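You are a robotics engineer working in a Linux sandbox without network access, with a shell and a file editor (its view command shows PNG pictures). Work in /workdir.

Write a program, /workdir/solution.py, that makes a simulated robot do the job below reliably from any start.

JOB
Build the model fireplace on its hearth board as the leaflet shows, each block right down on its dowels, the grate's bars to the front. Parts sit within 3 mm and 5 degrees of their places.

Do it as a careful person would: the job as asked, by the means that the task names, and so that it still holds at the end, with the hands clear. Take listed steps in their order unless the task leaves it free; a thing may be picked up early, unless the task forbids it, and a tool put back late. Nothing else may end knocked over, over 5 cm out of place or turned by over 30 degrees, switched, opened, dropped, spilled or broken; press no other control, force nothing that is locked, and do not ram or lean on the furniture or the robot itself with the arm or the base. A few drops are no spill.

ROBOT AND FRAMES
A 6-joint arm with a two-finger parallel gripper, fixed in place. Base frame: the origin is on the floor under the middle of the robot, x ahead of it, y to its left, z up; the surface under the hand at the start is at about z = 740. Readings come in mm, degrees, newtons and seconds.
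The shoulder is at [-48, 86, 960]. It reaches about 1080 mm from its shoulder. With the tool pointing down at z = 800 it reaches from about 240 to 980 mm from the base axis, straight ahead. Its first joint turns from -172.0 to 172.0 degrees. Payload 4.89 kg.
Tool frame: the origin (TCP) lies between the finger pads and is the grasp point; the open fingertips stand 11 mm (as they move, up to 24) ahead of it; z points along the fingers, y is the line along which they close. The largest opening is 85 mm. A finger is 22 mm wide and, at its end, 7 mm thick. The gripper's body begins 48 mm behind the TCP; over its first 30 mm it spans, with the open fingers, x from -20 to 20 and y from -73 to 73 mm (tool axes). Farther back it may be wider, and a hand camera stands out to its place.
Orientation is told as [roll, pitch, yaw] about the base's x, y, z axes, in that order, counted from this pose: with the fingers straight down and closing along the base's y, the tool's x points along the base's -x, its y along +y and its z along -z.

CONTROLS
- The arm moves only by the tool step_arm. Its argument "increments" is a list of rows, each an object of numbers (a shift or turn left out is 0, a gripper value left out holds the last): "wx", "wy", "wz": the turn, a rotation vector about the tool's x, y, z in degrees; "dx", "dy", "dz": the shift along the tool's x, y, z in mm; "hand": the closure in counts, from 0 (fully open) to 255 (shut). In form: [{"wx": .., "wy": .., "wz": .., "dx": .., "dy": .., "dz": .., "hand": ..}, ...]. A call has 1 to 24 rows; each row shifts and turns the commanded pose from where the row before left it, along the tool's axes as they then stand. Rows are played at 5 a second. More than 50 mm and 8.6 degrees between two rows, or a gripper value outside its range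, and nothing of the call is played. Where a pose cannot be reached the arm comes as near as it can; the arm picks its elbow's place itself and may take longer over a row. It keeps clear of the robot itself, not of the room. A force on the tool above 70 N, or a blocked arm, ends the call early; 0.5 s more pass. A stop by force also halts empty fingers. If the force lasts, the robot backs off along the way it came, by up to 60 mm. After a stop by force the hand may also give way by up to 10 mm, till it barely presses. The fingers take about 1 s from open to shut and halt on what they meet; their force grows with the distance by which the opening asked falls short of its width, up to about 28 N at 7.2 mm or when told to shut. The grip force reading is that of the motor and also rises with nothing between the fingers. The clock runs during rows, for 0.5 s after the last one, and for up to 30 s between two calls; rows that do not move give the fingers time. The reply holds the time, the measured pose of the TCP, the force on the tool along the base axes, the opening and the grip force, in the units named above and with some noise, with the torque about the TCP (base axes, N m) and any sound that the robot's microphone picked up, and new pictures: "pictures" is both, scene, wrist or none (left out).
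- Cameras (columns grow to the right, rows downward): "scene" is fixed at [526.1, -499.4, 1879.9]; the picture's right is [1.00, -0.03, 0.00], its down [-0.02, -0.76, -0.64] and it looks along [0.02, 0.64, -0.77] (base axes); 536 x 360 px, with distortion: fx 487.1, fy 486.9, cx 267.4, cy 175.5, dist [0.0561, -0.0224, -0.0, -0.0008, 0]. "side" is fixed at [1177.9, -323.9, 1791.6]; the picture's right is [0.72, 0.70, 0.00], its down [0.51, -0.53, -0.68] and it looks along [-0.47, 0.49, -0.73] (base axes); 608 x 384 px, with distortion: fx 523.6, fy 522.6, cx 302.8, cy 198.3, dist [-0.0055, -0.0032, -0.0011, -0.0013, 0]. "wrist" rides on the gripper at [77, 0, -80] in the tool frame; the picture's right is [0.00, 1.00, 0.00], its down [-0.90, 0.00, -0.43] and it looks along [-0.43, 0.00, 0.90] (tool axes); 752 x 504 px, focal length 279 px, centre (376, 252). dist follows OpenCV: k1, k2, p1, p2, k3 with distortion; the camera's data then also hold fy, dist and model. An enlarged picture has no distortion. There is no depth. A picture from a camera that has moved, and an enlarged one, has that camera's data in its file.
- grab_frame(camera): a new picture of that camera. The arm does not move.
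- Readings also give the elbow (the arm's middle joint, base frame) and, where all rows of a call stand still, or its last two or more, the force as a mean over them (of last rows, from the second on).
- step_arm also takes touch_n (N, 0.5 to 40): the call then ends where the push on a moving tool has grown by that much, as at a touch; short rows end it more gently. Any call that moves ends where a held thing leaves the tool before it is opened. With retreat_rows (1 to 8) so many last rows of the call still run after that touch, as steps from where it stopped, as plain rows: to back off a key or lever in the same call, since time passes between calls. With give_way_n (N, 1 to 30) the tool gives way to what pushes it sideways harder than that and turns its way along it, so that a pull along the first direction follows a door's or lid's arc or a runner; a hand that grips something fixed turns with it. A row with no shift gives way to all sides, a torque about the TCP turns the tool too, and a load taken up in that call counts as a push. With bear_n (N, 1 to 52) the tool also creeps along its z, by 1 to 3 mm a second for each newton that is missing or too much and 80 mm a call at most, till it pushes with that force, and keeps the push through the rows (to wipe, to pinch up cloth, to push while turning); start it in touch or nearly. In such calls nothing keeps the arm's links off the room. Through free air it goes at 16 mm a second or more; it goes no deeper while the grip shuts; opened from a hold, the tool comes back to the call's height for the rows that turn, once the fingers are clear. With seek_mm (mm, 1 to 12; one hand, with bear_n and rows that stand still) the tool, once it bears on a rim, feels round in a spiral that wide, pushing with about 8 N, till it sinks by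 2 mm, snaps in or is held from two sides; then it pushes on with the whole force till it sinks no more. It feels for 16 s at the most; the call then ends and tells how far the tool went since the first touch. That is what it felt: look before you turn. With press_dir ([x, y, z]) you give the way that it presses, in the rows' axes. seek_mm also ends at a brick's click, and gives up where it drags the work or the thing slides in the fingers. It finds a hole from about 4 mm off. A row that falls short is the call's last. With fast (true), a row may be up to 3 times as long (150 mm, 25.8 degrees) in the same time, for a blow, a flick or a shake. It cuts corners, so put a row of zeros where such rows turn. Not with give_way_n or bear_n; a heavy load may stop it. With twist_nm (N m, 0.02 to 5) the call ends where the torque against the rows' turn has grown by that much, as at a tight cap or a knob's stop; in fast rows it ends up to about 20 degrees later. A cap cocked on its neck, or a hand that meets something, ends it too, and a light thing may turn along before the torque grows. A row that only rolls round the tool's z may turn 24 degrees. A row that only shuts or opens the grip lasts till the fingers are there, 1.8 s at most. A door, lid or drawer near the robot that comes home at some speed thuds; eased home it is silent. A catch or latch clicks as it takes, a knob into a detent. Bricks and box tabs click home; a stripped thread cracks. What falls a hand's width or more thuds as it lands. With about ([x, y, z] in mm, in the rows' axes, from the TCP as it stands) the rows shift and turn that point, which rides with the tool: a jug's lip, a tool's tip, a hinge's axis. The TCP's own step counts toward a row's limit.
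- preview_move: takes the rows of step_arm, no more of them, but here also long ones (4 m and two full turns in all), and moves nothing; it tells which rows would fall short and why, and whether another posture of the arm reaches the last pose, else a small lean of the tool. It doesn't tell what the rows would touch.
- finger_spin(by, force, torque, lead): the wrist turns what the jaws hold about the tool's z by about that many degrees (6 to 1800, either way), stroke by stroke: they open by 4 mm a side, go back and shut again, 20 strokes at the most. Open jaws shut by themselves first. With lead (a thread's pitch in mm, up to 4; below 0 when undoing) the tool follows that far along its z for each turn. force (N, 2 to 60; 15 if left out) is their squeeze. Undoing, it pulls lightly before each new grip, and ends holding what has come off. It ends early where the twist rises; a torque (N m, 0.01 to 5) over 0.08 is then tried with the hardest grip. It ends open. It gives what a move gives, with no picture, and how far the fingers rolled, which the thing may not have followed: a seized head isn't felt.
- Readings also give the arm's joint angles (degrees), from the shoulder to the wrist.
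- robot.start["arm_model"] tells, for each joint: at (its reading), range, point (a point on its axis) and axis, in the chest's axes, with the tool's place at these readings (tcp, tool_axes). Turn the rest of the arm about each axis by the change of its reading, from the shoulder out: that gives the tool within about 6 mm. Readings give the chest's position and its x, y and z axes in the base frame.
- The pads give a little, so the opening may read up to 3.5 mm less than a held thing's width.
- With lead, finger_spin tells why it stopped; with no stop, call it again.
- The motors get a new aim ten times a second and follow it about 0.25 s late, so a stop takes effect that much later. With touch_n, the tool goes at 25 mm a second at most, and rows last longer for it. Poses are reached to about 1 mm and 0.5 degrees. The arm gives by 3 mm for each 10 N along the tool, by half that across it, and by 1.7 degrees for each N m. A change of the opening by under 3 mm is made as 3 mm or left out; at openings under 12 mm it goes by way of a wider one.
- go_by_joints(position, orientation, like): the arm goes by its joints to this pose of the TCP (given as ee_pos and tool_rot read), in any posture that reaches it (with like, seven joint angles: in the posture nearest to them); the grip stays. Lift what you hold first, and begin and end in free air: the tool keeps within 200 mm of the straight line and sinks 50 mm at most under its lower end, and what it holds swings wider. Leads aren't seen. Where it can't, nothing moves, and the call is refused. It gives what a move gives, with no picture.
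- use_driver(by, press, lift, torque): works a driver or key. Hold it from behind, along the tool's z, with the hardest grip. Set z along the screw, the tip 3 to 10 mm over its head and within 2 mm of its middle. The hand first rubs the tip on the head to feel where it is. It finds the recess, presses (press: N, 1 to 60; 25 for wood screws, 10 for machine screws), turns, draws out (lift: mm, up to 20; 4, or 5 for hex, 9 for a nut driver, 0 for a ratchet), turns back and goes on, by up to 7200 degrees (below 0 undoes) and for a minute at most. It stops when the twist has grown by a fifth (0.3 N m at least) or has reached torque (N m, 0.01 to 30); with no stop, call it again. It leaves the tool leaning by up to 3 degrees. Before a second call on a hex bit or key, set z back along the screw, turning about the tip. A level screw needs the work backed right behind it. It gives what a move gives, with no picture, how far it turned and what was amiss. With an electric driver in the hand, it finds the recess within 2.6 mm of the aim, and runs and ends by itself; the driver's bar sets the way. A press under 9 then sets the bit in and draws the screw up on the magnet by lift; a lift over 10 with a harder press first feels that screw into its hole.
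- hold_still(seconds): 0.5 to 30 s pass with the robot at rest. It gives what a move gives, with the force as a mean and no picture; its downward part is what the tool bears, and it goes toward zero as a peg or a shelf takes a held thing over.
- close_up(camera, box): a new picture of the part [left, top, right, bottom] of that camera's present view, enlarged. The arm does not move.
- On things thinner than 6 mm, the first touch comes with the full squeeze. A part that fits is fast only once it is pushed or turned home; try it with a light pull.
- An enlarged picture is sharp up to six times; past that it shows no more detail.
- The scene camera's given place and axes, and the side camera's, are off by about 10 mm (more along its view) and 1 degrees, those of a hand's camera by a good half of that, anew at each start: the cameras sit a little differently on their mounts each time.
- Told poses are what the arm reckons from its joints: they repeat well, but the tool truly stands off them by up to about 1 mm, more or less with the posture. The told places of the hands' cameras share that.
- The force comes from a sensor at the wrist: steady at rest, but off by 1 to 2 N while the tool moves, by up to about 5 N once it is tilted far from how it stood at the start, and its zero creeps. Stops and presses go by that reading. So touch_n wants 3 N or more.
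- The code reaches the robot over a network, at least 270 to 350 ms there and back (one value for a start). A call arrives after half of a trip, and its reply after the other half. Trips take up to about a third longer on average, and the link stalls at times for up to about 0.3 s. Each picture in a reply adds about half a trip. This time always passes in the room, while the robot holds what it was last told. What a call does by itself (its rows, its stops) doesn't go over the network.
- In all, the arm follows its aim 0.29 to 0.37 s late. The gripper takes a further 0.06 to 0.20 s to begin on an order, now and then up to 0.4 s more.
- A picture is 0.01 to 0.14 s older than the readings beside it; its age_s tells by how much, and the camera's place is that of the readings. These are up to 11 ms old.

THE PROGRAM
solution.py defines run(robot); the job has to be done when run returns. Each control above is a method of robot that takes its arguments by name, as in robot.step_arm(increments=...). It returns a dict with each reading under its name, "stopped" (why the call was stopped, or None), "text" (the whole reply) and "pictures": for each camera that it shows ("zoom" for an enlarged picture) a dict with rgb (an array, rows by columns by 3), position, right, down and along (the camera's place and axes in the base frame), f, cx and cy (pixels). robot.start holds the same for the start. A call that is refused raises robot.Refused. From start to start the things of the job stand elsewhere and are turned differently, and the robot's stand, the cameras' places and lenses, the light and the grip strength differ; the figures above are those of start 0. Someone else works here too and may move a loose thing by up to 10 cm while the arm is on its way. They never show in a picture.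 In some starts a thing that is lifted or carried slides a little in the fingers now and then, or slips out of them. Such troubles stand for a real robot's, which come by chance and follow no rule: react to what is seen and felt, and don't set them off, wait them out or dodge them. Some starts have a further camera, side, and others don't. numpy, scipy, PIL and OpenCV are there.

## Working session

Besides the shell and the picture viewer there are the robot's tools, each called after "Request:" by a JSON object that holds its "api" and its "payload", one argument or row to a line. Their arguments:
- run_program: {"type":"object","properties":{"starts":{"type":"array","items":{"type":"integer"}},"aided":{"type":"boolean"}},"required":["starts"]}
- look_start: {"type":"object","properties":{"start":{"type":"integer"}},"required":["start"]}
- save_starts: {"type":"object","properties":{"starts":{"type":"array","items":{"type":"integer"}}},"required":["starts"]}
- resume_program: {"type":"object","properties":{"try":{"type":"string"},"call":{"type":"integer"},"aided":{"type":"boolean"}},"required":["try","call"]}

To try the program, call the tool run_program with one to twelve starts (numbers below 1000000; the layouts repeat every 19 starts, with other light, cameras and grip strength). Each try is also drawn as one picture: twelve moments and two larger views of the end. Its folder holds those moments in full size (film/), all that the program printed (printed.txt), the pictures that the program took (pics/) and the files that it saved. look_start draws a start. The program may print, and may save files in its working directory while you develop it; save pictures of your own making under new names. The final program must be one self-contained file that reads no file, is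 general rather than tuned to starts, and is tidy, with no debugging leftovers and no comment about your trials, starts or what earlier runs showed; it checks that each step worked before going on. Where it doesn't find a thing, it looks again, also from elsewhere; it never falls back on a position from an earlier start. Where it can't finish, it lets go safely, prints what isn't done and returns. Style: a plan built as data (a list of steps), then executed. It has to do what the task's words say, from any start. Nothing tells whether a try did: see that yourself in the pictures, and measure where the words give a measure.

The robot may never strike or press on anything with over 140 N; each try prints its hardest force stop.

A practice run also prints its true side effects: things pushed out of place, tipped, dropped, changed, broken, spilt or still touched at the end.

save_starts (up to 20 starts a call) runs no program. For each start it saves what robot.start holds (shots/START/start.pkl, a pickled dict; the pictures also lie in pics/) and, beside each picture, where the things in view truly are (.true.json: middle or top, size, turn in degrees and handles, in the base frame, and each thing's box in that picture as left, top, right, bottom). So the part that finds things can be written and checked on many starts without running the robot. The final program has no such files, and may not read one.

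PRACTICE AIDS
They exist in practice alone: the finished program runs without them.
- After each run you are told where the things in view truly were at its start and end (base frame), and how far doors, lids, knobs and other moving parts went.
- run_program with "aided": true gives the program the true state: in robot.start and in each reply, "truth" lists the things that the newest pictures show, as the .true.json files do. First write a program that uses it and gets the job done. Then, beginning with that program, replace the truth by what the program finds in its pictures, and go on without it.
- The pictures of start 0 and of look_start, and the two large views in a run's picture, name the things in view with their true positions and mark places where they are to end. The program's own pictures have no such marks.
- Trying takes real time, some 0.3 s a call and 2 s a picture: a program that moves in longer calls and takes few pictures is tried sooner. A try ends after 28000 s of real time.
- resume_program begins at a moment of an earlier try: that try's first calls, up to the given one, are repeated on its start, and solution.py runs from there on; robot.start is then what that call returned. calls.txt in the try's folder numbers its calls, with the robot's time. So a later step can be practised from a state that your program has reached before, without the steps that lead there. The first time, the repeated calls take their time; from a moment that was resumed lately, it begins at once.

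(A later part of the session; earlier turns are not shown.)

```bash
cd /workdir && cat src/60_scout.py; cat tmp/hooks.py; cat tmp/ed.py
```

```text
# ---------------------------------------------------------------- looking round

TABLE_TOP = 740.0
OVERHEAD = 345.0
PLUMB = -11.0
BIG_FIRST = [PANEL, BREAST, PIER, WIDE, SLIM, LINTEL, COPING, RACK, GRATE, POT]


class Scout:
    """Moves the hand through free air, takes pictures, and keeps the room up to date."""

    def __init__(self, robot):
        self.robot, self.arm, self.camera = robot, Arm(robot), Camera()
        self.room = Room(self.arm.kinematics)
        self.frame = np.array(robot.start["pictures"]["wrist"]["rgb"].shape[1::-1])
        self.lens = self.rig = self.handled = None
        self.done, self.rounds, self.calibrated, self.fresh = [], 0, False, False

    def hand(self):
        return hand_shape(round(self.arm.width), round(self.arm.width))

    def travel(self, target, load=None):
        shape = Boxes.joined([self.hand().boxes] + ([load] if load else []))
        self.arm.follow(self.room.route(self.arm.aim, target, shape))

    def picture(self, middle=(0.5, 0.5), share=1.0):
        size = self.frame * np.clip(share, 0.2, 1)
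        corner = np.clip(self.frame * middle - size / 2, 0, self.frame - size)
        part = [int(v) for v in np.r_[corner, corner + size]]
        return self.robot.close_up(camera="wrist", box=part)["pictures"]["zoom"]

    def look(self, points=None):
        """A view of the given points, or else of all that lies before the fingers."""
        middle, share = (0.5, 0.0), 2 / 3
        if points is not None:
            self.lens.told = self.arm.at @ self.rig
            pixels = np.clip(self.lens.pixels(points) / self.frame, 0, 1)
            middle, share = (pixels.min(0) + pixels.max(0)) / 2, np.ptp(pixels, axis=0).max() + 0.1
        return View(self.camera, self.picture(middle, share), Thing(self.hand(), self.arm.at))

    def visit(self, poses):
        """Go to the first of the poses that is free; False if none is."""
        room, hand = self.room, self.hand().boxes
        for at in poses:
            path = room.clearance([at], hand, room.obstacles(berth=1)) > 0 and room.route(self.arm.aim, at, hand)
            if path:
                self.arm.follow(path)
                return True
        return False

    def facing(self, point, yaw, pitch=0, roll=0, distance=220):
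        """Poses from which the camera faces a point, nearest first; yaw counts from the table's back."""
        slant = tool_pose((0, 0, 0), heading(self.room.table.pose[:, 1]) + yaw, pitch, roll)
        return [moved(slant, point - apply(slant, CAMERA + np.array([-0.2, 0, 0.98]) * (distance + more)))
                for more in (0, 30, 60, 100, 150)]

    def overview(self):
        """Pictures from high up, in a fan before the robot."""
        pictures = []
        self.arm.go(raised(self.arm.aim, TABLE_TOP + OVERHEAD + 15 - self.arm.aim[2, 3]))
        bearings = (0, 30, 60) if heading(self.arm.aim[:, 3]) < 30 else (60, 30, 0)
        for bearing in bearings:
            place = apply(pose(rz=bearing), [560, 0, TABLE_TOP + OVERHEAD + 15])
            self.arm.go(tool_pose(place, bearing))
            pictures.append((self.picture(), self.arm.at))
        self.camera.learn_wood([p for p, _ in pictures])
        views = [View(self.camera, p, Thing(self.hand(), at)) for p, at in pictures]
        self.lens, self.rig = copy.copy(views[-1]), inverse(self.arm.at) @ views[-1].told
        return views

    def scan(self):
        """Views from high up, all along the table."""
        table, views = self.room.table, []
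        stations = [(-0.38, -0.1, 1), (-0.27, 0.2, 1), (-0.15, -0.1, 1), (0, 0, 1), (0, 0, -1),
                    (0.14, -0.1, -1), (0.27, 0.2, -1), (0.38, 0, -1)]
        for along, back, side in stations:
            at = table.pose @ tool_pose([along * table.kind.size[0], back * table.kind.size[1], OVERHEAD],
                                        90 + 90 * side)
            inward = -unit(at[:3, 3] * [1, 1, 0])
            poses = [moved(at, inward * pull) for pull in range(0, 300, 15)]
            if self.visit(t for t in poses if self.arm.kinematics.posture(moved(t, -12 * inward))):
                if self.arm.width > 3:
                    self.arm.set_width(0)
                views.append(self.look())
        return views

    def inspect(self, point):
        """Close views of a point from all round, from other sides in each round."""
        views = []
        for side in np.arange(-135, 180, 90) + 30 * (self.rounds % 3 - 1):
            ways = [way for slant in (35, 25, 12) for way in
                    [(side, PLUMB + slant, 0), (side + 90, PLUMB, -slant), (side - 90, PLUMB, slant)]]
            if self.visit(t for way in ways for t in self.facing(point, *way, distance=190)[:3]):
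                views.append(self.look(point + corners(box(-70, 70, -70, 70, 0, 60))))
        return views

    def settle_in(self):
        """Find the table and the hearth, and calibrate the camera on the hearth."""
        room = self.room
        self.camera.mount, room.hearth, room.fixtures = np.eye(4), None, []
        wide = self.overview()
        room.table, room.walls = find_table(wide, TABLE_TOP)
        views = self.scan()
        room.hearth, _ = calibrate(self.camera, wide + views, find_hearth(wide + views, room.table, HEARTH),
                                   [room.table], 1e-3)
        room.table, room.walls = find_table(views, TABLE_TOP)
        self.survey(wide + views, [])
        close = []
        for yaw, pitch, roll in [(0, 0, -20), (-80, 0, 0), (0, 22, 0), (0, -10, 0), (80, 0, 0), (0, 0, 20)]:
            if self.visit(self.facing(raised(room.hearth.pose, SLAB_TOP)[:3, 3], yaw, pitch, roll)):
                close.append(self.look())
        room.hearth, sure = calibrate(self.camera, wide + views + close, room.hearth, [room.table], 3)
        note("calibrated", None, None, sure, [10 * support(outlines([v], room.hearth, [room.table], 1.5), room.hearth, 0.9) for v in wide + views + close])
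        if sure < SURE or len(close) < 3:
            raise Trouble("the camera could not be calibrated")
        room.table, room.walls = find_table(views, room.hearth.pose[2, 3])
        self.calibrated = True
        return wide + views

    def adopt(self, survey):
        room, found = self.room, survey.known[3:]
        room.loose = [t for t in found if t.kind in BIG_FIRST]
        room.fixtures = [t for t in found if t.kind not in BIG_FIRST] + survey.clutter()
        note("survey", survey.views, None, len(room.loose), [10 * t.sure for t in found])

    def survey(self, views, kinds):
        """Find the parts that stand upright on the table, and what else is there."""
        room = self.room
        survey = Survey(views, [room.table, room.walls, room.hearth],
                        [t for t in room.loose + room.fixtures if t.upright])
        survey.find_fixtures()
        for kind in sorted(kinds, key=BIG_FIRST.index):
            survey.match(kind, survey.guesses(kind), CLEAR)
        self.adopt(survey)
        return survey

    def search(self, survey, missing, last):
        """Look closely for parts that lie in any way, nearest first to where one was last known."""
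        hearth, visited = self.room.hearth.middle, []
        places = [survey.grid.outline(blob)[0][:3, 3] for blob in survey.leftovers(1)[:5]]
        places += [survey.locate(kind, near) for kind in missing for near in (last, hearth)]
        for place in sorted(places, key=lambda place: np.hypot(*(place - last)[:2])):
            if missing and all(np.hypot(*(place - other)[:2]) > 35 for other in visited):
                visited.append(place)
                place = np.r_[place[:2], ground(survey.known[:1] + survey.known[2:], [place])]
                survey.add(self.inspect(place))
                for kind in list(missing):
                    survey.propose(kind, place)
                    if survey.match(kind, [], CLEAR, 5):
                        missing.remove(kind)
        for kind in missing:
            survey.match(kind, [], FAINT, 5)
        self.adopt(survey)

    def take_stock(self, kinds):
        """Find everything on the table anew. What has been handled or knocked over may lie in any way."""
        room = self.room
        doubtful = {t for t in room.loose if not t.upright} | ({self.handled} - {None})
        if self.calibrated:
            views = self.scan()
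            guess = find_hearth(views, room.table, hearth_with(self.done))
            room.hearth, _ = fit(best_views(views, guess.middle, 4), guess, [room.table])
        else:
            views = self.settle_in()
        survey = self.survey(views, (Counter(kinds) - Counter(t.kind for t in doubtful)).elements())
        missing = (Counter(kinds) - Counter(t.kind for t in room.loose)).elements()
        if len(room.loose) < len(kinds):
            self.search(survey, sorted(missing, key=BIG_FIRST.index), (self.handled or room.hearth).middle)
        self.fresh, self.rounds = True, self.rounds + 1

    def look_out(self, at):
        """From high over a pose, make sure that nothing has been moved since the last survey."""
        poses = (raised(at, self.room.table.pose[2, 3] + height - at[2, 3]) for height in range(260, 120, -20))
        fresh, self.fresh = self.fresh, False
        if self.visit(poses):
            view = View(self.camera, self.picture(), Thing(self.hand(), self.arm.at))
            strange = cv2.morphologyEx(view.unexplained(self.room.things()), cv2.MORPH_OPEN, disc(9))
            note("lookout", view, self.room.hearth, strange.sum(), [b.sum() for b in blobs(strange, 20)])
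            if blobs(strange, 100) and not fresh:
                raise Trouble("something has been moved")

import pickle, time, traceback, io, sys
_log=open('log.txt','w'); _n=[0]
_View_init=View.__init__
def _vi(self,camera,picture,hand=None):
    _View_init(self,camera,picture,hand); self.picture=picture; self.w=round(_B.arm.width)
View.__init__=_vi
def note_sure(t,s): t.sure=s
def _pack(v):
    p={k:v.picture[k] for k in('position','right','down','along','f','cx','cy')}
    p['jpg']=cv2.imencode('.png',v.picture['rgb'])[1]
    return p,(v.w,v.hand.pose)
def note(tag,view=None,thing=None,value=0,vec=()):
    _n[0]+=1
    tr=''
    if thing is not None and _B.truth and tag!='lookout':
        pts=thing.kind.points if thing.kind.name!='hearth board' else HEARTH.points
        mid=apply(thing.pose,(pts.min(0)+pts.max(0))/2)
        c=[t for t in _B.truth if t['name'].endswith(thing.kind.name)]
        if c:
            t=min(c,key=lambda t:np.linalg.norm(t['centre']-mid))
            tr='true-est(tool) %s yaw %.0f tilt %s'%(np.round((t['centre']-mid)@_B.arm.at[:3,:3],1).tolist(),(t['yaw']-heading(thing.pose[:,0])+90)%180-90,t['tilt'])
    print(f'{_n[0]:3d} c{_B.calls if _B else 0} {tag:10s} {float(value):.2f}',np.round(np.array(vec,float),1).tolist(),tr,file=_log,flush=True)
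    if tag.startswith('TROUBLE'): print('c%d'%_B.calls,tag[8:70])
    if view is not None and len(view if isinstance(view,list) else [0]):
        vs=view if isinstance(view,list) else [view]; cam=vs[0].camera
        pickle.dump(dict(views=[_pack(v) for v in vs],kind=thing and thing.kind.name,pose=thing and thing.pose,mount=cam.mount,zoom=cam.zoom,wood=cam.wood,hearth=_B.room.hearth.pose,done=[s.name for s in _B.done],truth=_B.truth,
            clutter=[(s.own,s.frame) for t in _B.room.fixtures if t.kind.name=='clutter' for s in t.kind.solids],
            things=[(t.kind.name,t.pose,t.kind.size) for t in _B.room.things()]),open(f'n{_n[0]:03d}_{tag}.pkl','wb'))
_B=None
_bi=Builder.__init__
def _merge(new):
    T=_B.truth=list(_B.truth or []); fresh=[]
    for t in new:
        same=[x for x in T if x['name']==t['name'] and not any(x is f for f in fresh)]
        full=len([x for x in T if x['name']==t['name']])>=(2 if t['name'] in('log rack','brick pier') else 1)
        if same:
            x=min(same,key=lambda x:np.linalg.norm(np.subtract(x['centre'],t['centre'])))
            if full or np.linalg.norm(np.subtract(x['centre'],t['centre']))<12: T[:]=[y for y in T if y is not x]
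        T.append(t); fresh.append(t)
class _Count:
    def __init__(s,r): s.r=r
    def __getattr__(s,k):
        v=getattr(s.r,k)
        if k in('step_arm','close_up','grab_frame','hold_still'):
            def f(**kw):
                _B.calls+=1; out=v(**kw)
                if out.get('truth'): _merge(out['truth'])
                if out.get('stopped') and 'as much as was asked' not in out['stopped']: print('    stop c%d:'%_B.calls,out['stopped'][:110],np.round(numbers(inverse(_B.room.hearth.pose)@_B.in_hand().pose)[:3]) if _B.load else '',file=_log,flush=True)
                return out
            return f
        return v
def _binit(self,robot,plan):
    global _B; _B=self; self.calls=0; self.truth=None; _bi(self,_Count(robot),plan)
Builder.__init__=_binit
_run=run
def run(robot):
    t0=time.time()
    if 'arm_model' in robot.start: pickle.dump({k:robot.start[k] for k in('arm_model','chest position','ee_pos')},open('start.pkl','wb'))
    try: _run(robot)
    except Exception: traceback.print_exc(file=_log); _log.flush(); print('EXC',sys.exc_info()[1])
    print('calls',_B.calls,'t',_B.arm.reading['time_s'],'real',round(time.time()-t0))
def sub(p,*pairs):
    p='/workdir/src/'+p+'.py'; s=open(p).read()
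    for a,b in pairs:
        assert s.count(a)==1,(p,s.count(a),a); s=s.replace(a,b)
    open(p,'w').write(s)
def between(p,a,b,new):
    p='/workdir/src/'+p+'.py'; s=open(p).read(); i=s.index(a); j=s.index(b,i) if b else len(s)
    open(p,'w').write(s[:i]+new+s[j:])
```

```bash
cd /workdir && cat src/70_build.py
```

```text
# ---------------------------------------------------------------- building

GIVE = 0.3
SEATED = 1.2
IN_PLACE, ALIGNED = 2.0, 3.5
MOVES, SETBACKS = 10, 20


@dataclass
class Load:
    """A part in the fingers: its pose in the tool's frame when it was gripped, and now."""

    kind: Kind
    grasp: Grasp
    gripped: np.ndarray
    imprint: Imprint = None

    def __post_init__(self):
        self.held = self.gripped

    def tool(self, at):
        """The tool's pose that holds the part at a pose."""
        return at @ inverse(self.held)


class Builder(Scout):
    """Carries out the steps of a plan, and checks each."""

    def __init__(self, robot, plan):
        super().__init__(robot)
        self.plan, self.load = plan, None

    @property
    def left(self):
        return [step for step in self.plan if step not in self.done]

    def record(self, steps):
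        self.done = steps
        self.room.hearth = Thing(hearth_with(steps), self.room.hearth.pose)

    def places(self, step):
        """A step's place, at each of the turns that leave its part alike."""
        return [self.room.hearth.pose @ pose(*step.place, rz=turn) for turn in step.kind.turns]

    def in_hand(self):
        return Thing(self.load.kind, self.arm.at @ self.load.held)

    def choose(self, step):
        """The next move towards a step, and whether it ends in the step's place."""
        room = self.room
        parts = [part for part in room.loose if part.kind is step.kind]
        if len(parts) < sum(other.kind is step.kind for other in self.left):
            raise Trouble(f"a {step.kind.name} is not in sight")
        strays = [part for part in room.loose if room.on_hearth(part)]
        if len(strays) == 1 and strays[0] in parts:
            parts, strays = strays, []
        places = [(0.0, place) for place in self.places(step)]
        for planner, some in [(plan_aside, strays), (plan_next, parts), (plan_shift, parts)]:
            moves = [move for move in (planner(room, part, places) for part in some) if move]
            if moves:
                move = min(moves, key=lambda m: m.cost)
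                return move, any(move.target is place for _, place in places)
        raise Trouble(f"the {step.name} can't be reached")

    def aim_at(self, move):
        """Look at a part from just above. Returns whether it faces the way that the move was planned for."""
        room, part, grasp = self.room, move.part, move.grasp
        self.arm.set_width(grasp.width + GRIP_PLAY)
        self.look_out(grasp.taking(part))
        self.travel(raised(grasp.taking(part), move.lift))
        view = self.look(part.points)
        turns = (0, 90, 180, 270) if part.kind.turns == (0,) and part.upright else (0,)
        fits = [fit([view], Thing(part.kind, part.pose @ pose(rz=turn)), room.things(part)) for turn in turns]
        seen, sure = best = max(fits, key=lambda f: f[1])
        note("pre", view, seen, sure, numbers(inverse(part.pose) @ seen.pose))
        if sure < (SURE if part.upright else GLIMPSE):
            raise Trouble(f"the {part.kind.name} is no longer where it was")
        part.pose = moved(part.pose, seen.middle - part.middle) if part.kind.round and part.upright else seen.pose
        return best is fits[0]

    def take(self, move):
        """Grip a part and lift it."""
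        arm, room, part, grasp = self.arm, self.room, move.part, move.grasp
        self.handled = part
        arm.go(raised(grasp.taking(part), move.lift))
        if arm.lower(move.lift, step=5):
            raise Trouble(f"the fingers met something on their way to the {part.kind.name}")
        error = numbers(inverse(arm.at) @ grasp.taking(part))
        arm.set_width(0)
        note("grip", None, None, arm.width - grasp.width, error)
        if abs(arm.width - grasp.width) > 4:
            raise Trouble(f"the {part.kind.name} is not in the fingers")
        room.loose.remove(part)
        self.load = Load(part.kind, grasp, pose(error[0], 0, error[2], ry=error[4]) @ inverse(grasp.tool))
        view = self.look(self.in_hand().points)
        note("gripped", view, self.in_hand())
        self.load.imprint = Imprint(view, self.in_hand())
        arm.go(raised(arm.aim, move.lift), 15)

    def track(self):
        """See whether the part has slid in the fingers."""
        load = self.load
        if abs(self.arm.width - load.grasp.width) > 4:
            raise Trouble(f"the {load.kind.name} has left the fingers")
        view = self.look(apply(self.arm.at @ load.gripped, load.kind.points))
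        slide, sure = load.imprint.slide(view)
        load.held = slide @ load.gripped
        note("held", view, self.in_hand(), sure, numbers(pose(z=-12) @ slide @ pose(z=12)))

    def carry(self, target, height):
        load = self.load
        self.arm.follow(self.room.carry(self.arm.aim, raised(load.tool(target), height),
                                        load.grasp.hand(), hanging(load.kind, load.held)))
        self.track()

    def sight_hearth(self):
        """Measure again where the hearth stands, past the part in the fingers."""
        room = self.room
        view = self.look(room.hearth.points)
        hearth, sure = fit([view], room.hearth, room.things(room.hearth) + [self.in_hand()], (3, 1.5, 0.8))
        note("hearth", view, hearth, sure, numbers(inverse(room.hearth.pose) @ hearth.pose))
        if sure < GLIMPSE:
            raise Trouble("the hearth board is no longer where it was")
        room.hearth = hearth

    def over(self, target):
        """How far the part in the fingers is over a pose."""
        return self.in_hand().pose[2, 3] - target[2, 3]

    def thread(self, target, gate, floor):
        """Feel a part past a gate and down to a height over its place. Returns the place as felt."""
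        arm = self.arm
        for offset in gate.offsets:
            tried = moved(target, self.room.hearth.pose[:3, :2] @ offset)
            arm.settle(self.load.tool(raised(tried, gate.level + 2)))
            for force in gate.forces:
                depth = self.over(target) - floor
                if depth > SEATED:
                    arm.lower(depth + (0 if floor else 2 + GIVE * force), force)
                    note("push", None, None, force, [self.over(target), *offset])
            self.track()
            if self.over(target) < gate.level - 3:
                return moved(tried, -self.room.hearth.pose[:3, 1] * offset[1])
            arm.go(raised(arm.aim, gate.level + 5 - self.over(target)), 5)
        raise Trouble(f"the {self.load.kind.name} does not go down into its place")

    def set_down(self, target):
        """Lower the part till it stands."""
        self.arm.settle(self.load.tool(raised(target, 5)))
        touched = self.arm.lower(14)
        note("stand", None, None, touched, [self.over(target)])
        if not touched or self.over(target) > 3:
            raise Trouble(f"the {self.load.kind.name} does not come to stand")

    def let_go(self, height):
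        self.arm.set_width(self.load.grasp.width + RELEASE_PLAY)
        self.handled, self.load = self.in_hand(), None
        self.arm.go(raised(self.arm.aim, height), 15)

    def press(self, step, target):
        """Press a block home with the shut fingers, and feel that it is right down."""
        arm, room = self.arm, self.room
        arm.set_width(0)
        spots = [apply(target, [x, y, step.kind.size[2] + tip_length(0)]) for x, y in step.press]
        yaws = sorted(heading(target[:, 0]) + np.arange(0, 360, 90),
                      key=lambda yaw: abs(wrapped(yaw - tool_angles(arm.aim)[0])))
        for force in (20, 40):
            heights = []
            for spot in spots:
                free = [at for at in (tool_pose(spot, yaw) for yaw in yaws)
                        if room.clearance([raised(at, 3)], self.hand().boxes, room.obstacles()) > 2]
                if not free:
                    raise Trouble(f"there is no room to press the {step.name}")
                self.travel(raised(free[0], 24))
                arm.lower(12, step=4) or arm.lower(15 + GIVE * force, force)
                heights.append(arm.at[2, 3] - spot[2])
                arm.go(raised(free[0], 24))
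            note("press", None, None, force, heights)
            if -2 * SEATED < min(heights) and max(heights) < SEATED:
                return
        raise Trouble(f"the {step.name} is not right down")

    def confirm(self, step, target):
        """See how a part stands at its place; one on dowels can only stand right."""
        part = Thing(step.kind, target)
        view = self.look(part.points)
        seen, sure = fit([view], part, self.room.things(), (3, 1.5, 0.8))
        note("placed", view, seen, sure, numbers(inverse(part.pose) @ seen.pose))
        if sure < SURE:
            raise Trouble(f"the {step.name} is not to be seen in its place")
        self.room.loose.append(part if step.gates else seen)

    def complete(self, step):
        """If a part stands in a step's place, press it home and count the step as done."""
        room = self.room
        for part, place in itertools.product(room.loose, self.places(step)):
            shift, turn = apart(place, part.pose)
            if part.kind is step.kind and shift < IN_PLACE and turn < (20 if part.kind.round else ALIGNED):
                self.handled, part.pose = part, place
                if step.press:
                    self.press(step, place)
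                room.loose.remove(part)
                self.handled = None
                return self.record(self.done + [step])

    def review(self):
        """After a fall: see that the parts without dowels are still in place, where they lie open."""
        for step in [step for step in self.done if not step.gates]:
            part, others = Thing(step.kind, self.places(step)[0]), [s for s in self.done if s is not step]
            above = (at for yaw in (0, 90, -90) for at in self.facing(part.middle, yaw, PLUMB))
            covered = part.boxes.lifts(hearth_with(others).boxes.at(self.room.hearth.pose)).max() > 20
            if not covered and self.visit(above):
                self.record(others)
                self.confirm(step, part.pose)
                self.complete(step)

    def relocate(self, move):
        """Put a part down elsewhere on the table."""
        self.carry(move.target, move.drop)
        self.set_down(move.target)
        self.let_go(move.drop)
        self.room.loose.append(Thing(move.part.kind, move.target))

    def install(self, step, move):
        """Put a part into its place on the hearth."""
        room = self.room
        place = inverse(room.hearth.pose) @ move.target
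        self.carry(move.target, move.drop)
        self.sight_hearth()
        target = felt = room.hearth.pose @ place
        self.arm.go(raised(self.load.tool(target), move.drop))
        for gate, floor in zip(step.gates, [gate.level + 6 for gate in step.gates[1:]] + [0]):
            felt = self.thread(felt, gate, floor)
        if not step.gates:
            self.set_down(target)
        self.let_go(move.drop)
        self.confirm(step, target)

    def advance(self, step):
        """One move towards a step: into its place, or to where it can be taken better."""
        move, final = self.choose(step)
        note("== " + step.name, None, None, final, np.r_[tool_angles(move.grasp.tool), move.grasp.tool[:3, 3], move.lift, move.drop, 10 * move.part.pose[2, :3]])
        if self.aim_at(move):
            self.take(move)
            if final:
                self.install(step, move)
            else:
                self.relocate(move)
        self.handled = None

    def rise(self, shape):
        """Go straight up till a shape in the tool's frame is clear, or as far as the arm reaches."""
        arm, height = self.arm, self.room.hover(self.arm.aim, shape)
        path = (raised(arm.aim, h + 10) for h in np.arange(0, 20 if height is None else height, 10))
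        arm.follow(list(itertools.takewhile(arm.kinematics.posture, path)))

    def free_hand(self):
        """After a setback: put down what is still held, and rise clear."""
        arm, room, load = self.arm, self.room, self.load
        if load:
            self.handled = part = self.in_hand()
        if load and arm.width > 5:
            self.rise(hanging(load.kind, load.held))
            for _, target in spots(room, part, [lying(part.kind, part.pose)]):
                way = approach(room, Thing(part.kind, target), target @ load.grasp.tool, load.grasp, RELEASE_PLAY)
                if way:
                    self.carry(target, way[1])
                    self.set_down(target)
                    self.let_go(way[1])
                    return
            raise Trouble(f"there is no room to put the {load.kind.name} down")
        self.load = None
        if room.hearth:
            self.rise(self.hand().boxes)

    def carry_out(self, step):
        for _ in range(MOVES):
            self.complete(step)
            if step in self.done:
                return
            self.advance(step)
        raise Trouble(f"the {step.name} does not get to its place")

    def build(self):
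        """Work through the plan, taking stock afresh after each setback. Returns the last one."""
        setback = None
        for _ in range(SETBACKS):
            try:
                self.free_hand()
                self.take_stock([step.kind for step in self.left])
                if self.handled:
                    self.review()
                for step in self.left:
                    self.carry_out(step)
                break
            except Trouble as trouble:
                setback = trouble
                note("TROUBLE " + str(trouble))
        return setback

    def withdraw(self):
        """End with the hand empty and well clear of the model."""
        arm, room = self.arm, self.room
        with contextlib.suppress(Trouble):
            self.free_hand()
        with contextlib.suppress(Trouble):
            if self.load:
                arm.lower(arm.aim[2, 3] - TABLE_TOP, step=5)
                self.let_go(max(self.handled.kind.size))
            if room.hearth:
                self.visit(self.facing(raised(room.hearth.pose, 150)[:3, 3], 0, 45, distance=260))
                note("end", self.look(), room.hearth)


def run(robot):
    builder = Builder(robot, PLAN)
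    setback = builder.build()
    builder.withdraw()
    if builder.left:
        print(f"Not done: {', '.join(step.name for step in builder.left)}. Last setback: {setback}.")
    else:
        print("The fireplace is built.")
```

```bash
cd /workdir && grep -h -B1 -A2 "push       25" runs/0{14,15,16,17,18,19,20,21}_*/log.txt 2>/dev/null | grep -E "push|held|--" | cut -c1-110 | head -120
```

```text
104 c334 push       12.00 [3.6, 0.0, 0.0] 
105 c336 push       25.00 [0.5, 0.0, 0.0] 
106 c337 held       0.87 [0.0, 0.0, 0.0, 0.0, 0.0, 0.0] true-est(tool) [-0.2, 0.3, 0.3] yaw 0 tilt 0
--
140 c426 push       12.00 [7.1, 0.0, 0.0] 
141 c428 push       25.00 [0.7, 0.0, 0.0] 
142 c429 held       0.35 [0.0, 0.0, 0.0, 0.0, 0.0, 0.0] true-est(tool) [0.3, 0.6, 0.2] yaw 7 tilt 0
--
116 c360 push       12.00 [3.8, 0.0, 0.0] 
117 c362 push       25.00 [0.4, 0.0, 0.0] 
118 c363 held       0.81 [0.0, 0.0, 0.0, 0.0, 0.0, 0.0] true-est(tool) [0.1, 0.5, -1.1] yaw -0 tilt 0
--
103 c327 push       12.00 [3.8, 0.0, 0.0] 
104 c329 push       25.00 [0.0, 0.0, 0.0] 
105 c330 held       0.81 [0.0, 0.0, 0.0, 0.0, 0.0, 0.0] true-est(tool) [1.0, 0.7, -0.1] yaw 0 tilt 0
--
116 c358 push       12.00 [2.8, 0.0, 0.0] 
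117 c360 push       25.00 [0.2, 0.0, 0.0] 
118 c361 held       0.76 [0.0, 0.0, 0.0, 0.0, 0.0, 0.0] true-est(tool) [-0.4, -0.1, -0.2] yaw -0 tilt 0
--
 96 c297 push       12.00 [4.0, 0.0, 0.0] 
 97 c299 push       25.00 [-1.0, 0.0, 0.0] 
 98 c300 held       0.74 [-0.0, 0.0, -1.3, 0.0, 0.2, 0.0] true-est(tool) [0.4, 0.0, -0.5] yaw 0 tilt 0
--
109 c329 push       12.00 [3.6, 0.0, 0.0] 
110 c331 push       25.00 [-0.1, 0.0, 0.0] 
111 c332 held       0.89 [0.0, 0.0, 0.0, 0.0, 0.0, 0.0] true-est(tool) [0.4, -0.1, -1.2] yaw -0 tilt 0
--
133 c397 push       12.00 [1.4, 0.0, 0.0] 
134 c399 push       25.00 [1.3, 0.0, 0.0] 
135 c400 held       0.46 [0.0, 0.0, 0.0, 0.0, 0.0, 0.0] true-est(tool) [0.6, -0.2, -0.1] yaw -11 tilt 0
--
171 c573 push       12.00 [3.7, 0.0, 0.0] 
172 c575 push       25.00 [0.2, 0.0, 0.0] 
173 c576 held       0.80 [0.0, 0.0, 0.0, 0.0, 0.0, 0.0] true-est(tool) [-0.1, 0.3, -0.8] yaw 0 tilt 0
--
184 c604 push       12.00 [3.2, 0.0, 0.0] 
185 c606 push       25.00 [0.4, 0.0, 0.0] 
186 c607 held       0.81 [0.0, 0.0, 0.0, 0.0, 0.0, 0.0] true-est(tool) [0.5, -0.3, -0.6] yaw -0 tilt 0
--
113 c377 push       12.00 [3.4, 0.0, 0.0] 
114 c379 push       25.00 [0.2, 0.0, 0.0] 
115 c380 held       0.78 [0.0, 0.0, 0.0, 0.0, 0.0, 0.0] true-est(tool) [0.1, 0.5, 0.4] yaw 0 tilt 0
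--
131 c444 push       12.00 [4.2, 0.0, 0.0] 
132 c446 push       25.00 [-0.3, 0.0, 0.0] 
133 c447 held       0.84 [0.1, 0.0, -0.7, 0.0, 0.0, 0.0] true-est(tool) [0.1, 0.0, 0.6] yaw 0 tilt 0
--
106 c335 push       12.00 [2.8, 0.0, 0.0] 
107 c337 push       25.00 [0.5, 0.0, 0.0] 
108 c338 held       0.80 [0.0, 0.0, 0.0, 0.0, 0.0, 0.0] true-est(tool) [0.2, -0.1, 0.1] yaw 0 tilt 0
--
129 c410 push       12.00 [3.6, 0.0, 0.0] 
130 c412 push       25.00 [0.5, 0.0, 0.0] 
131 c413 held       0.81 [0.0, 0.0, 0.0, 0.0, 0.0, 0.0] true-est(tool) [1.3, -0.3, 0.1] yaw -0 tilt 0
--
136 c433 push       12.00 [3.7, 0.0, 0.0] 
137 c435 push       25.00 [-0.0, 0.0, 0.0] 
138 c436 held       0.85 [0.0, 0.0, 0.0, 0.0, 0.0, 0.0] true-est(tool) [0.4, 0.0, -0.4] yaw -1 tilt 0
--
149 c464 push       12.00 [2.5, 0.0, 0.0] 
150 c466 push       25.00 [0.8, 0.0, 0.0] 
151 c467 held       0.74 [-0.0, 0.0, 5.1, 0.0, -0.1, 0.0] true-est(tool) [0.2, 0.2, 0.5] yaw -0 tilt 0
--
173 c532 push       12.00 [1.3, 0.0, 0.0] 
174 c534 push       25.00 [0.8, 0.0, 0.0] 
175 c535 held       0.41 [0.8, 0.0, -2.1, 0.0, 1.2, 0.0] true-est(tool) [-0.0, -0.2, 1.0] yaw 23 tilt 0
--
113 c379 push       12.00 [3.2, 0.0, 0.0] 
114 c381 push       25.00 [0.5, 0.0, 0.0] 
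115 c382 held       0.85 [0.0, 0.0, 0.0, 0.0, 0.0, 0.0] true-est(tool) [0.3, -0.3, 0.3] yaw -0 tilt 0
--
125 c410 push       12.00 [3.2, 0.0, 0.0] 
126 c412 push       25.00 [0.2, 0.0, 0.0] 
127 c413 held       0.74 [0.0, 0.0, 0.0, 0.0, 0.0, 0.0] true-est(tool) [-0.6, -0.1, -0.0] yaw 0 tilt 0
--
 99 c311 push       12.00 [7.1, 0.0, 0.0] 
100 c313 push       25.00 [-0.0, 0.0, 0.0] 
101 c314 held       0.90 [0.2, 0.0, -7.1, 0.0, 2.6, 0.0] true-est(tool) [0.7, -0.1, 0.2] yaw 0 tilt 2
102 c320 push       4.00 [5.1, 0.0, 1.5] 
103 c321 push       12.00 [2.1, 0.0, 1.5] 
104 c323 push       25.00 [-0.2, 0.0, 1.5] 
105 c324 held       0.90 [0.0, 0.0, -7.4, 0.0, 3.3, 0.0] true-est(tool) [0.8, -0.3, 0.1] yaw -0 tilt 0
--
116 c352 push       12.00 [4.1, 0.0, 0.0] 
117 c354 push       25.00 [-0.8, 0.0, 0.0] 
118 c355 held       0.86 [0.1, 0.0, -1.1, 0.0, -0.2, 0.0] true-est(tool) [0.2, 0.1, 0.3] yaw 0 tilt 0
--
140 c418 push       12.00 [7.1, 0.0, 0.0] 
141 c420 push       25.00 [-1.1, 0.0, 0.0] 
142 c421 held       0.42 [0.0, 0.0, -1.4, 0.0, 0.2, 0.0] true-est(tool) [-0.8, 0.5, 0.5] yaw -68 tilt 0
--
114 c344 push       12.00 [3.6, 0.0, 0.0] 
115 c346 push       25.00 [0.6, 0.0, 0.0] 
116 c347 held       0.84 [0.0, 0.0, 0.0, 0.0, 0.0, 0.0] true-est(tool) [-0.2, 0.3, 0.1] yaw 0 tilt 0
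--
108 c335 push       12.00 [2.6, 0.0, 0.0] 
109 c337 push       25.00 [0.4, 0.0, 0.0] 
110 c338 held       0.85 [0.0, 0.0, 0.0, 0.0, 0.0, 0.0] true-est(tool) [0.4, 0.3, 0.1] yaw -0 tilt 0
--
121 c366 push       12.00 [4.1, 0.0, 0.0] 
122 c368 push       25.00 [0.4, 0.0, 0.0] 
123 c369 held       0.81 [0.0, 0.0, 0.0, 0.0, 0.0, 0.0] true-est(tool) [1.0, -0.2, 0.1] yaw -0 tilt 0
--
100 c314 push       12.00 [4.2, 0.0, 0.0] 
101 c316 push       25.00 [0.5, 0.0, 0.0] 
102 c317 held       0.88 [0.0, 0.0, 0.0, 0.0, 0.0, 0.0] true-est(tool) [-0.0, -0.5, 0.4] yaw -0 tilt 0
--
111 c338 push       12.00 [3.5, 0.0, 0.0] 
112 c340 push       25.00 [0.5, 0.0, 0.0] 
113 c341 held       0.81 [0.0, 0.0, 0.0, 0.0, 0.0, 0.0] true-est(tool) [0.4, 0.1, 0.2] yaw 1 tilt 0
--
105 c344 push       12.00 [1.3, 0.0, 0.0] 
106 c346 push       25.00 [0.4, 0.0, 0.0] 
107 c347 held       0.80 [0.0, 0.0, 0.0, 0.0, 0.0, 0.0] true-est(tool) [-0.0, -0.3, 0.8] yaw -0 tilt 0
```

```bash
cd /workdir && cat tmp/dev.py; cat tmp/mkres.py; cat tmp/h_drop.py; cat tmp/sum.py; cat tmp/rooms.py
```

```text
import pickle,sys,glob,json,time
_src=''.join(open(f).read() for f in sorted(glob.glob('/workdir/src/[0-9]*.py')))
exec(compile(_src,'/workdir/tmp/_all.py','exec')); open('/workdir/tmp/_all.py','w').write(_src)
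np.set_printoptions(precision=2,suppress=True,linewidth=170)
load=lambda f:pickle.load(open(f,'rb'))
KINDS={'hearth board':HEARTH,'log rack':RACK,'brick pier':PIER,'fire grate':GRATE,'chimney breast':BREAST,'brick wall panel':PANEL,'brick lintel':LINTEL,'wide chimney block':WIDE,'slim chimney block':SLIM,'chimney coping':COPING,'chimney pot':POT,'leaflet':LEAFLET}
def true_things(T):
    out=[]
    for t in T:
        if t['name'] in KINDS:
            p=pose(*t['centre'][:2],740,rz=t['yaw'])
            if t['name']=='chimney breast': p=p@pose(y=6.5)
            out.append(Thing(KINDS[t['name']],p))
    return out
def overlay(rgb,view,thing,others=[],wire=False):
    im=np.ascontiguousarray(rgb[...,::-1]).copy(); S=lambda q:tuple((q*16).astype(int))
    if wire:
        for s in thing.kind.solids:
            cv2.polylines(im,[(cv2.convexHull(view.pixels(apply(thing.pose,s.points)).astype('f4'))*16).astype(int)],True,(255,255,0),1,cv2.LINE_AA,4)
    for o in outlines([view],thing,others,0.8):
        for q,f in zip(view.pixels(apply(thing.pose,o.points)),o.found): cv2.circle(im,S(q),24,(0,255,0) if f else (0,0,255),-1,cv2.LINE_AA,4)
    return im
def sheet(ims,cols,name,w=None):
    if w: ims=[cv2.resize(i,(w,int(w*504/752)),interpolation=cv2.INTER_AREA) for i in ims]
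    while len(ims)%cols: ims.append(ims[0]*0)
    cv2.imwrite(name,np.vstack([np.hstack(ims[j:j+cols]) for j in range(0,len(ims),cols)]))
def camof(s):
    m,z,w=load('/workdir/tmp/cams.pkl')[s]; return Camera(m,z,w)
def wire(im,view,thing,k=1,off=(0,0),col=(255,255,0)):
    for s in thing.kind.solids:
        cv2.polylines(im,[(cv2.convexHull(((view.pixels(apply(thing.pose,s.points))-off+.5)*k-.5).astype('f4'))*16).astype(int)],True,col,1,cv2.LINE_AA,4)
    return im
def crop(p,view,thing,size=500,pad=1.3,draw=True,gamma=0.7):
    px=view.pixels(thing.points); c=(px.min(0)+px.max(0))/2; r=np.ptp(px,axis=0).max()/2*pad; k=size/(2*r); off=c-r
    im=cv2.warpAffine(np.ascontiguousarray(p['rgb'][...,::-1]),np.array([[k,0,(-off[0]+.5)*k-.5],[0,k,(-off[1]+.5)*k-.5]]),(size,size),flags=cv2.INTER_CUBIC)
    im=(255*(im/255)**gamma).astype('u1')
    return wire(im,view,thing,k,off) if draw else im
ALLK={k.name:k for k in [HEARTH,GRATE,RACK,BREAST,PIER,PANEL,LINTEL,WIDE,SLIM,COPING,POT,LEAFLET,TAPE]}
def unpack(d):
    cam=Camera(d['mount'],d['zoom'],d['wood']); out=[]
    for p,(w,at) in d['views']:
        p['rgb']=cv2.imdecode(p['jpg'],1); v=View(cam,p,Thing(hand_shape(w,w),at)); v.picture=p; out.append(v)
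    return out
_KIN=[]
def noted_room(d):
    if not _KIN: _KIN.append(Kinematics(load('/workdir/shots/0/start.pkl')))
    room=Room(_KIN[0])
    for n,p,size in d['things']:
        if n=='table': room.table,room.walls=[Thing(k,p) for k in furniture(*size[:2])]
        elif n=='hearth board': room.hearth=Thing(hearth_with([s for s in PLAN if s.name in d['done']]),p)
        elif n in("leaflet","glue bottle","tape roll"): room.fixtures.append(Thing(ALLK[n],p))
        elif n in ALLK: room.loose.append(Thing(ALLK[n],p))
    if d['clutter']: room.fixtures.append(Thing(Kind('clutter',(0,0,0),[Solid('stone',o,f) for o,f in d['clutter']],margin=2.0),np.eye(4)))
    return room
def noted(f):
    """view, thing, others, dict from a note file"""
    d=load(f); v=unpack(d)[0]; room=noted_room(d); d['picture']=v.picture
    thing=Thing(room.hearth.kind if d['kind']=='hearth board' else ALLK[d['kind']],d['pose'])
    return v,thing,[t for t in room.things() if not(t.kind.name==thing.kind.name and apart(t.pose,thing.pose)[0]<12)],d
def cropfit(p,view,thing,others,size=500,pad=1.3,gamma=0.7,reach=0.8):
    px=view.pixels(thing.points); c=(px.min(0)+px.max(0))/2; r=np.ptp(px,axis=0).max()/2*pad; k=size/(2*r); off=c-r
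    im=crop(p,view,thing,size,pad,False,gamma)
    for o in outlines([view],thing,others,reach):
        q=view.pixels(apply(thing.pose,o.points)); e=np.abs(((q-o.marks)*o.normals).sum(1))
        for a,m,f,ee in zip(q,o.marks,o.found,e):
            good=f and ee<max(1.2,0.6*reach*view.scale(thing.middle))
            cv2.circle(im,tuple((((a-off+.5)*k-.5)*16).astype(int)),28,(0,255,0) if good else (0,255,255) if f else (0,0,255),-1,cv2.LINE_AA,4)
    return im
def note(*a): pass
def note_sure(t,s): t.sure=s
# usage: mkres.py NOTE.pkl -> tmp/res.py (restores camera, room and done steps when a try is resumed)
import pickle,sys,base64,glob,os
d=pickle.load(open(sys.argv[1],'rb')); d.pop('views'); d.pop('truth')
run=os.path.dirname(sys.argv[1]); s=int(run.split('start')[-1])
st=pickle.load(open(f'{run}/start.pkl','rb')) if os.path.exists(f'{run}/start.pkl') else pickle.load(open(f'/workdir/shots/{s%19}/start.pkl','rb'))
d['start']={k:st[k] for k in('arm_model','chest position','ee_pos')}
open('/workdir/tmp/res.py','w').write('''
import base64
_D=pickle.loads(base64.b64decode(%r))
_ki=Kinematics.__init__
Kinematics.__init__=lambda s,start:_ki(s,_D['start'])
_bi2=Builder.__init__
def _binit2(self,robot,plan):
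    robot.start.setdefault('pictures',{}); robot.start['pictures']['wrist']=robot.grab_frame(camera='wrist')['pictures']['wrist']
    if 'ee_pos' not in robot.start: robot.start.update({k:v for k,v in robot.hold_still(seconds=0.5).items() if k!='pictures'})
    _bi2(self,robot,plan); d=_D; room=self.room
    ALLK={k.name:k for k in [HEARTH,GRATE,RACK,BREAST,PIER,PANEL,LINTEL,WIDE,SLIM,COPING,POT,LEAFLET,TAPE]}
    self.camera.mount,self.camera.zoom,self.camera.wood=d['mount'],d['zoom'],d['wood']
    self.done=[s for s in PLAN if s.name in d['done']]; self.calibrated=True
    for n,p,size in d['things']:
        if n=='table': room.table,room.walls=[Thing(k,p) for k in furniture(*size[:2])]
        elif n=='hearth board': room.hearth=Thing(hearth_with(self.done),p)
        elif n in("leaflet","tape roll"): room.fixtures.append(Thing(ALLK[n],p))
        elif n in ALLK: room.loose.append(Thing(ALLK[n],p))
    if d['clutter']: room.fixtures.append(Thing(Kind('clutter',(0,0,0),[Solid('stone',o,f) for o,f in d['clutter']]),np.eye(4)))
    self.lens=View(self.camera,self.picture(),Thing(self.hand(),self.arm.at)); self.rig=inverse(self.arm.at)@self.lens.told
Builder.__init__=_binit2
'''%base64.b64encode(pickle.dumps(d)))
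class _Stop(BaseException): pass
_rng=None; _dropped=set(); _last=[None]
_carry=Builder.carry
def _carry2(self,target,height):
    global _rng
    if _rng is None: _rng=np.random.default_rng(int(abs(self.robot.start['ee_pos'][0]*1000+self.robot.start['ee_pos'][1]*10))+SEED)
    n=len(self.done); load=self.load
    if n in _dropped or _rng.random()>CHANCE[n]: _dropped.add(n); return _carry(self,target,height)
    _dropped.add(n)
    path=self.room.carry(self.arm.aim,raised(load.tool(target),height),load.grasp.hand(),hanging(load.kind,load.held))
    k=int(_rng.integers(0,len(path))); first=max(0,k-16); self.arm.follow(path[:first]); chunk=path[first:k+3]
    rows=[dict(zip(("dx","dy","dz","wx","wy","wz"),map(float,numbers(inverse(a)@b)))) for a,b in zip([self.arm.aim]+chunk,chunk)]
    rows[k-first]['hand']=int(max(0,(OPEN-load.grasp.width-14)*3))
    self.arm._call(rows); self.arm.aim=self.arm.at; self.arm.set_width(0)
    note('DROPPED %s row %d/%d'%(load.kind.name,k,len(path)),None,None,0,numbers(inverse(self.room.hearth.pose)@path[k]@load.held)[:3]); _last[0]=load.kind
    raise Trouble('let fall')
Builder.carry=_carry2
_stock=Builder.take_stock; _lost=[0]
def _stock2(self,kinds):
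    _stock(self,kinds)
    lost=Counter(kinds)-Counter(t.kind for t in self.room.loose)
    known=self.room.loose+[Thing(s.kind,self.places(s)[0]) for s in self.done]
    for k in set(lost)|({_last[0]} if _last[0] else set()):
        for t in _B.truth:
            if t['name'].endswith(k.name):
                near=min([np.linalg.norm(p.middle-t['centre']) for p in known if p.kind is k],default=999)
                note('LANDED '+k.name,None,None,near,[*apply(inverse(self.room.hearth.pose),t['centre']),t['tilt']])
                if k in lost and near>15:
                    _lost[0]+=1
                    if _lost[0]==3: note('lost',self.inspect(np.array(t['centre']))+self.scan(),Thing(k,pose(*t['centre']))); print('LOST',k.name); raise _Stop
    if not lost: _lost[0]=0
    _last[0]=None
Builder.take_stock=_stock2
_run0=_run
def _run(robot):
    try: _run0(robot)
    except _Stop: pass
SEED=1; CHANCE=[.25,.2,.2,.35,.35,.35,.6,.5,.5,.5,.6,.6]
import sys,re
for d in sys.argv[1:]:
    print('==',d); line=''
    for l in open(d+'/log.txt'):
        m=re.match(r'\s*(\d+) c(\d+) (.*?) +(-?[\d.]+) (\[.*?\])(.*)',l)
        if not m:
            if 'stop' in l or 'Error' in l: line+=' !'+l.strip()[:110].replace('the held thing left the tool','LEFT')
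            continue
        n,c,tag,val,vec,tr=m.groups(); vec=eval(vec); val=float(val); tr=tr.replace('true-est(tool)','').replace('yaw','y').replace('tilt','t').replace(', ',' ')
        e=[float(x) for x in re.findall(r'-?[\d.]+',tr)]
        if tag=='held':
            if any(vec) or val<.4 or (e and max(map(abs,e[:3]))>1.5): line+=f' held#{n} {val} ({vec[0]} {vec[2]} {vec[4]}){tr}'
        elif tag=='push': line+=f' p{val:.0f}:{vec[0]}'+(f'@{vec[1]},{vec[2]}' if any(vec[1:]) else '')
        elif tag=='stand': line+=f' stand {vec[0]}'
        elif tag=='press': line+=f' PRESS{val:.0f} {vec}'
        elif tag=='hearth':
            if max(map(abs,vec))>1 or val<0.45: line+=f' HEARTH#{n} {val} {vec[:2]}'
        elif tag=='pre':
            if val<0.7: line+=f' PRE#{n} {val}'
        elif tag=='placed':
            if val<0.6 or max(map(abs,vec))>1.5: line+=f' PLACED#{n} {val} {vec[:2]+vec[5:]}'
        elif tag=='lookout':
            if val>0: line+=f' LOOK#{n} {vec}'
        elif tag=='survey':
            line+=f' S#{n}:{val:.0f}/{min(vec+[10])}'
        elif tag=='calibrated': line+=f' cal {val} {min(vec[-6:])}'
        elif tag.startswith('TROUBLE'): line+=' '+tag[:50]
        elif tag.startswith('=='): print(line); line=f'c{c} {tag[3:15]}'+('' if val else ' (shift)')
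        elif tag not in('grip','gripped'): line+=f' {tag}#{n} {val} {vec}'
    print(line)
exec(open('/workdir/tmp/dev.py').read())
sys.path.insert(0,'/workdir/tmp'); from lay import things as lay_things
def true_room(s):
    T=lay_things(s); st=load(f'/workdir/shots/{s}/start.pkl'); room=Room(Kinematics(st))
    at,lf=load('/workdir/tmp/tables.pkl')[s]; at=moved(at,[0,0,740-at[2,3]]); lf=moved(lf,[0,0,740-lf[2,3]])
    room.table,room.walls=[Thing(k,at) for k in furniture(1200,472)]
    th=true_things(T); room.hearth=[t for t in th if t.kind is HEARTH][0]
    room.fixtures=[Thing(LEAFLET,lf)]+[Thing(Kind('clutter',(0,0,0),[Solid('stone',corners(block(70,70,200)),at@pose(-520,165)),Solid('stone',corners(block(112,112,30)),at@pose(509,156))],margin=2.0),np.eye(4))]
    room.loose=[t for t in th if t.kind not in(HEARTH,LEAFLET)]
    return room
def draw_room(room,paths=(),k=0.6):
    im=np.full((int(600*k),int(1300*k),3),255,np.uint8); back=inverse(room.table.pose)
    P=lambda p:((apply(back,p)[...,:2]*[1,-1]+[650,270])*k).astype(np.int32)
    for t in room.things(room.walls):
        for s in t.kind.solids: cv2.polylines(im,[cv2.convexHull(P(apply(t.pose,s.points)))],True,(0,110,0) if t in room.loose else (120,120,120),1,cv2.LINE_AA)
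    a=np.radians(np.arange(-40,100,2)); cv2.polylines(im,[P(np.c_[60+920*np.cos(a),920*np.sin(a),a*0])],False,(200,200,255),1)
    for pts,col in paths: cv2.polylines(im,[P(pts)],False,col,1,cv2.LINE_AA)
    return im
def add_part(room,step,place):
    solids=room.hearth.kind.solids+[Solid(s.finish,s.points,place) for s in step.kind.solids]
    room.hearth=Thing(Kind(HEARTH.name,HEARTH.size,solids),room.hearth.pose)
```

```bash
cd /workdir && grep -B6 -A6 -E "push       12.00 \[(6\.[5-9]|7\.)" runs/0{14,15,16,17,18,19,20,21}_*/log.txt 2>/dev/null | cut -c1-150 | sed 's#runs/##; s#/log.txt##' | head -90
```

```text
014_start0-134 c411 pre        1.00 [0.1, -0.2, 0.0, 0.0, 0.0, 6.1] true-est(tool) [0.5, 0.7, 0.5] yaw -0 tilt 0
014_start0-135 c414 grip       -0.20 [-0.3, -0.9, -0.2, -0.0, 0.1, -0.1] 
014_start0-136 c415 gripped    0.00 [] true-est(tool) [0.5, -0.2, -0.5] yaw 6 tilt 0
014_start0-137 c418 held       0.36 [0.0, 0.0, 0.0, 0.0, 0.0, 0.0] true-est(tool) [0.4, -0.2, -0.2] yaw 6 tilt 0
014_start0-138 c419 hearth     0.68 [0.2, 0.0, 0.0, 0.0, 0.0, 0.0] true-est(tool) [0.1, 0.8, 0.0] yaw 0 tilt 0
014_start0-139 c425 push       4.00 [7.6, 0.0, 0.0] 
014_start0:140 c426 push       12.00 [7.1, 0.0, 0.0] 
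014_start0-141 c428 push       25.00 [0.7, 0.0, 0.0] 
014_start0-142 c429 held       0.35 [0.0, 0.0, 0.0, 0.0, 0.0, 0.0] true-est(tool) [0.3, 0.6, 0.2] yaw 7 tilt 0
014_start0-143 c432 placed     0.94 [-0.7, -0.4, 0.0, 0.0, 0.0, 15.2] true-est(tool) [0.8, 0.7, -0.5] yaw -8 tilt 0
014_start0-144 c437 press      20.00 [0.8] 
014_start0-145 c439 end        0.00 [] true-est(tool) [-0.6, 0.1, 0.6] yaw 0 tilt 0
--
021_start24- 93 c296 pre        0.93 [0.4, -0.1, 0.0, 0.0, 0.0, -0.0] true-est(tool) [0.0, -0.9, 0.5] yaw -0 tilt 0
021_start24- 94 c299 grip       0.00 [-0.3, -0.3, 0.8, -0.1, -0.0, -0.1] 
021_start24- 95 c300 gripped    0.00 [] true-est(tool) [0.8, -0.3, 0.7] yaw 0 tilt 0
021_start24- 96 c303 held       0.89 [0.0, 0.0, 0.0, 0.0, 0.0, 0.0] true-est(tool) [0.6, -0.6, -0.3] yaw 0 tilt 0
021_start24- 97 c304 hearth     0.69 [-0.3, -0.4, 0.0, 0.0, 0.0, 0.0] true-est(tool) [-0.1, -1.4, 0.1] yaw -0 tilt 0
021_start24- 98 c310 push       4.00 [7.1, 0.0, 0.0] 
021_start24: 99 c311 push       12.00 [7.1, 0.0, 0.0] 
021_start24-100 c313 push       25.00 [-0.0, 0.0, 0.0] 
021_start24-101 c314 held       0.90 [0.2, 0.0, -7.1, 0.0, 2.6, 0.0] true-est(tool) [0.7, -0.1, 0.2] yaw 0 tilt 2
021_start24-102 c320 push       4.00 [5.1, 0.0, 1.5] 
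021_start24-103 c321 push       12.00 [2.1, 0.0, 1.5] 
021_start24-104 c323 push       25.00 [-0.2, 0.0, 1.5] 
021_start24-105 c324 held       0.90 [0.0, 0.0, -7.4, 0.0, 3.3, 0.0] true-est(tool) [0.8, -0.3, 0.1] yaw -0 tilt 0
--
021_start24-134 c402 pre        0.95 [0.7, 0.0, 0.0, 0.0, 0.0, 21.3] true-est(tool) [-0.5, -1.2, 0.6] yaw 83 tilt 0
021_start24-135 c405 grip       -1.00 [0.2, -0.5, -0.6, -0.0, 0.2, -0.1] 
021_start24-136 c406 gripped    0.00 [] true-est(tool) [-0.8, -0.3, -0.4] yaw -75 tilt 0
021_start24-137 c410 held       0.43 [0.0, 0.0, 0.0, 0.0, 0.0, 0.0] true-est(tool) [-0.9, -0.3, 0.4] yaw -75 tilt 0
021_start24-138 c411 hearth     0.63 [0.3, -0.4, 0.0, 0.0, 0.0, -0.1] true-est(tool) [-1.3, -0.7, 0.1] yaw -0 tilt 0
021_start24-139 c417 push       4.00 [7.1, 0.0, 0.0] 
021_start24:140 c418 push       12.00 [7.1, 0.0, 0.0] 
021_start24-141 c420 push       25.00 [-1.1, 0.0, 0.0] 
021_start24-142 c421 held       0.42 [0.0, 0.0, -1.4, 0.0, 0.2, 0.0] true-est(tool) [-0.8, 0.5, 0.5] yaw -68 tilt 0
021_start24-143 c424 placed     0.92 [-0.1, 0.8, 0.0, 0.0, 0.0, 1.4] true-est(tool) [-0.5, -0.2, 0.2] yaw -69 tilt 0
021_start24-144 c429 press      20.00 [-0.4] 
021_start24-145 c431 end        0.00 [] true-est(tool) [0.2, -1.5, -0.1] yaw -0 tilt 0
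```

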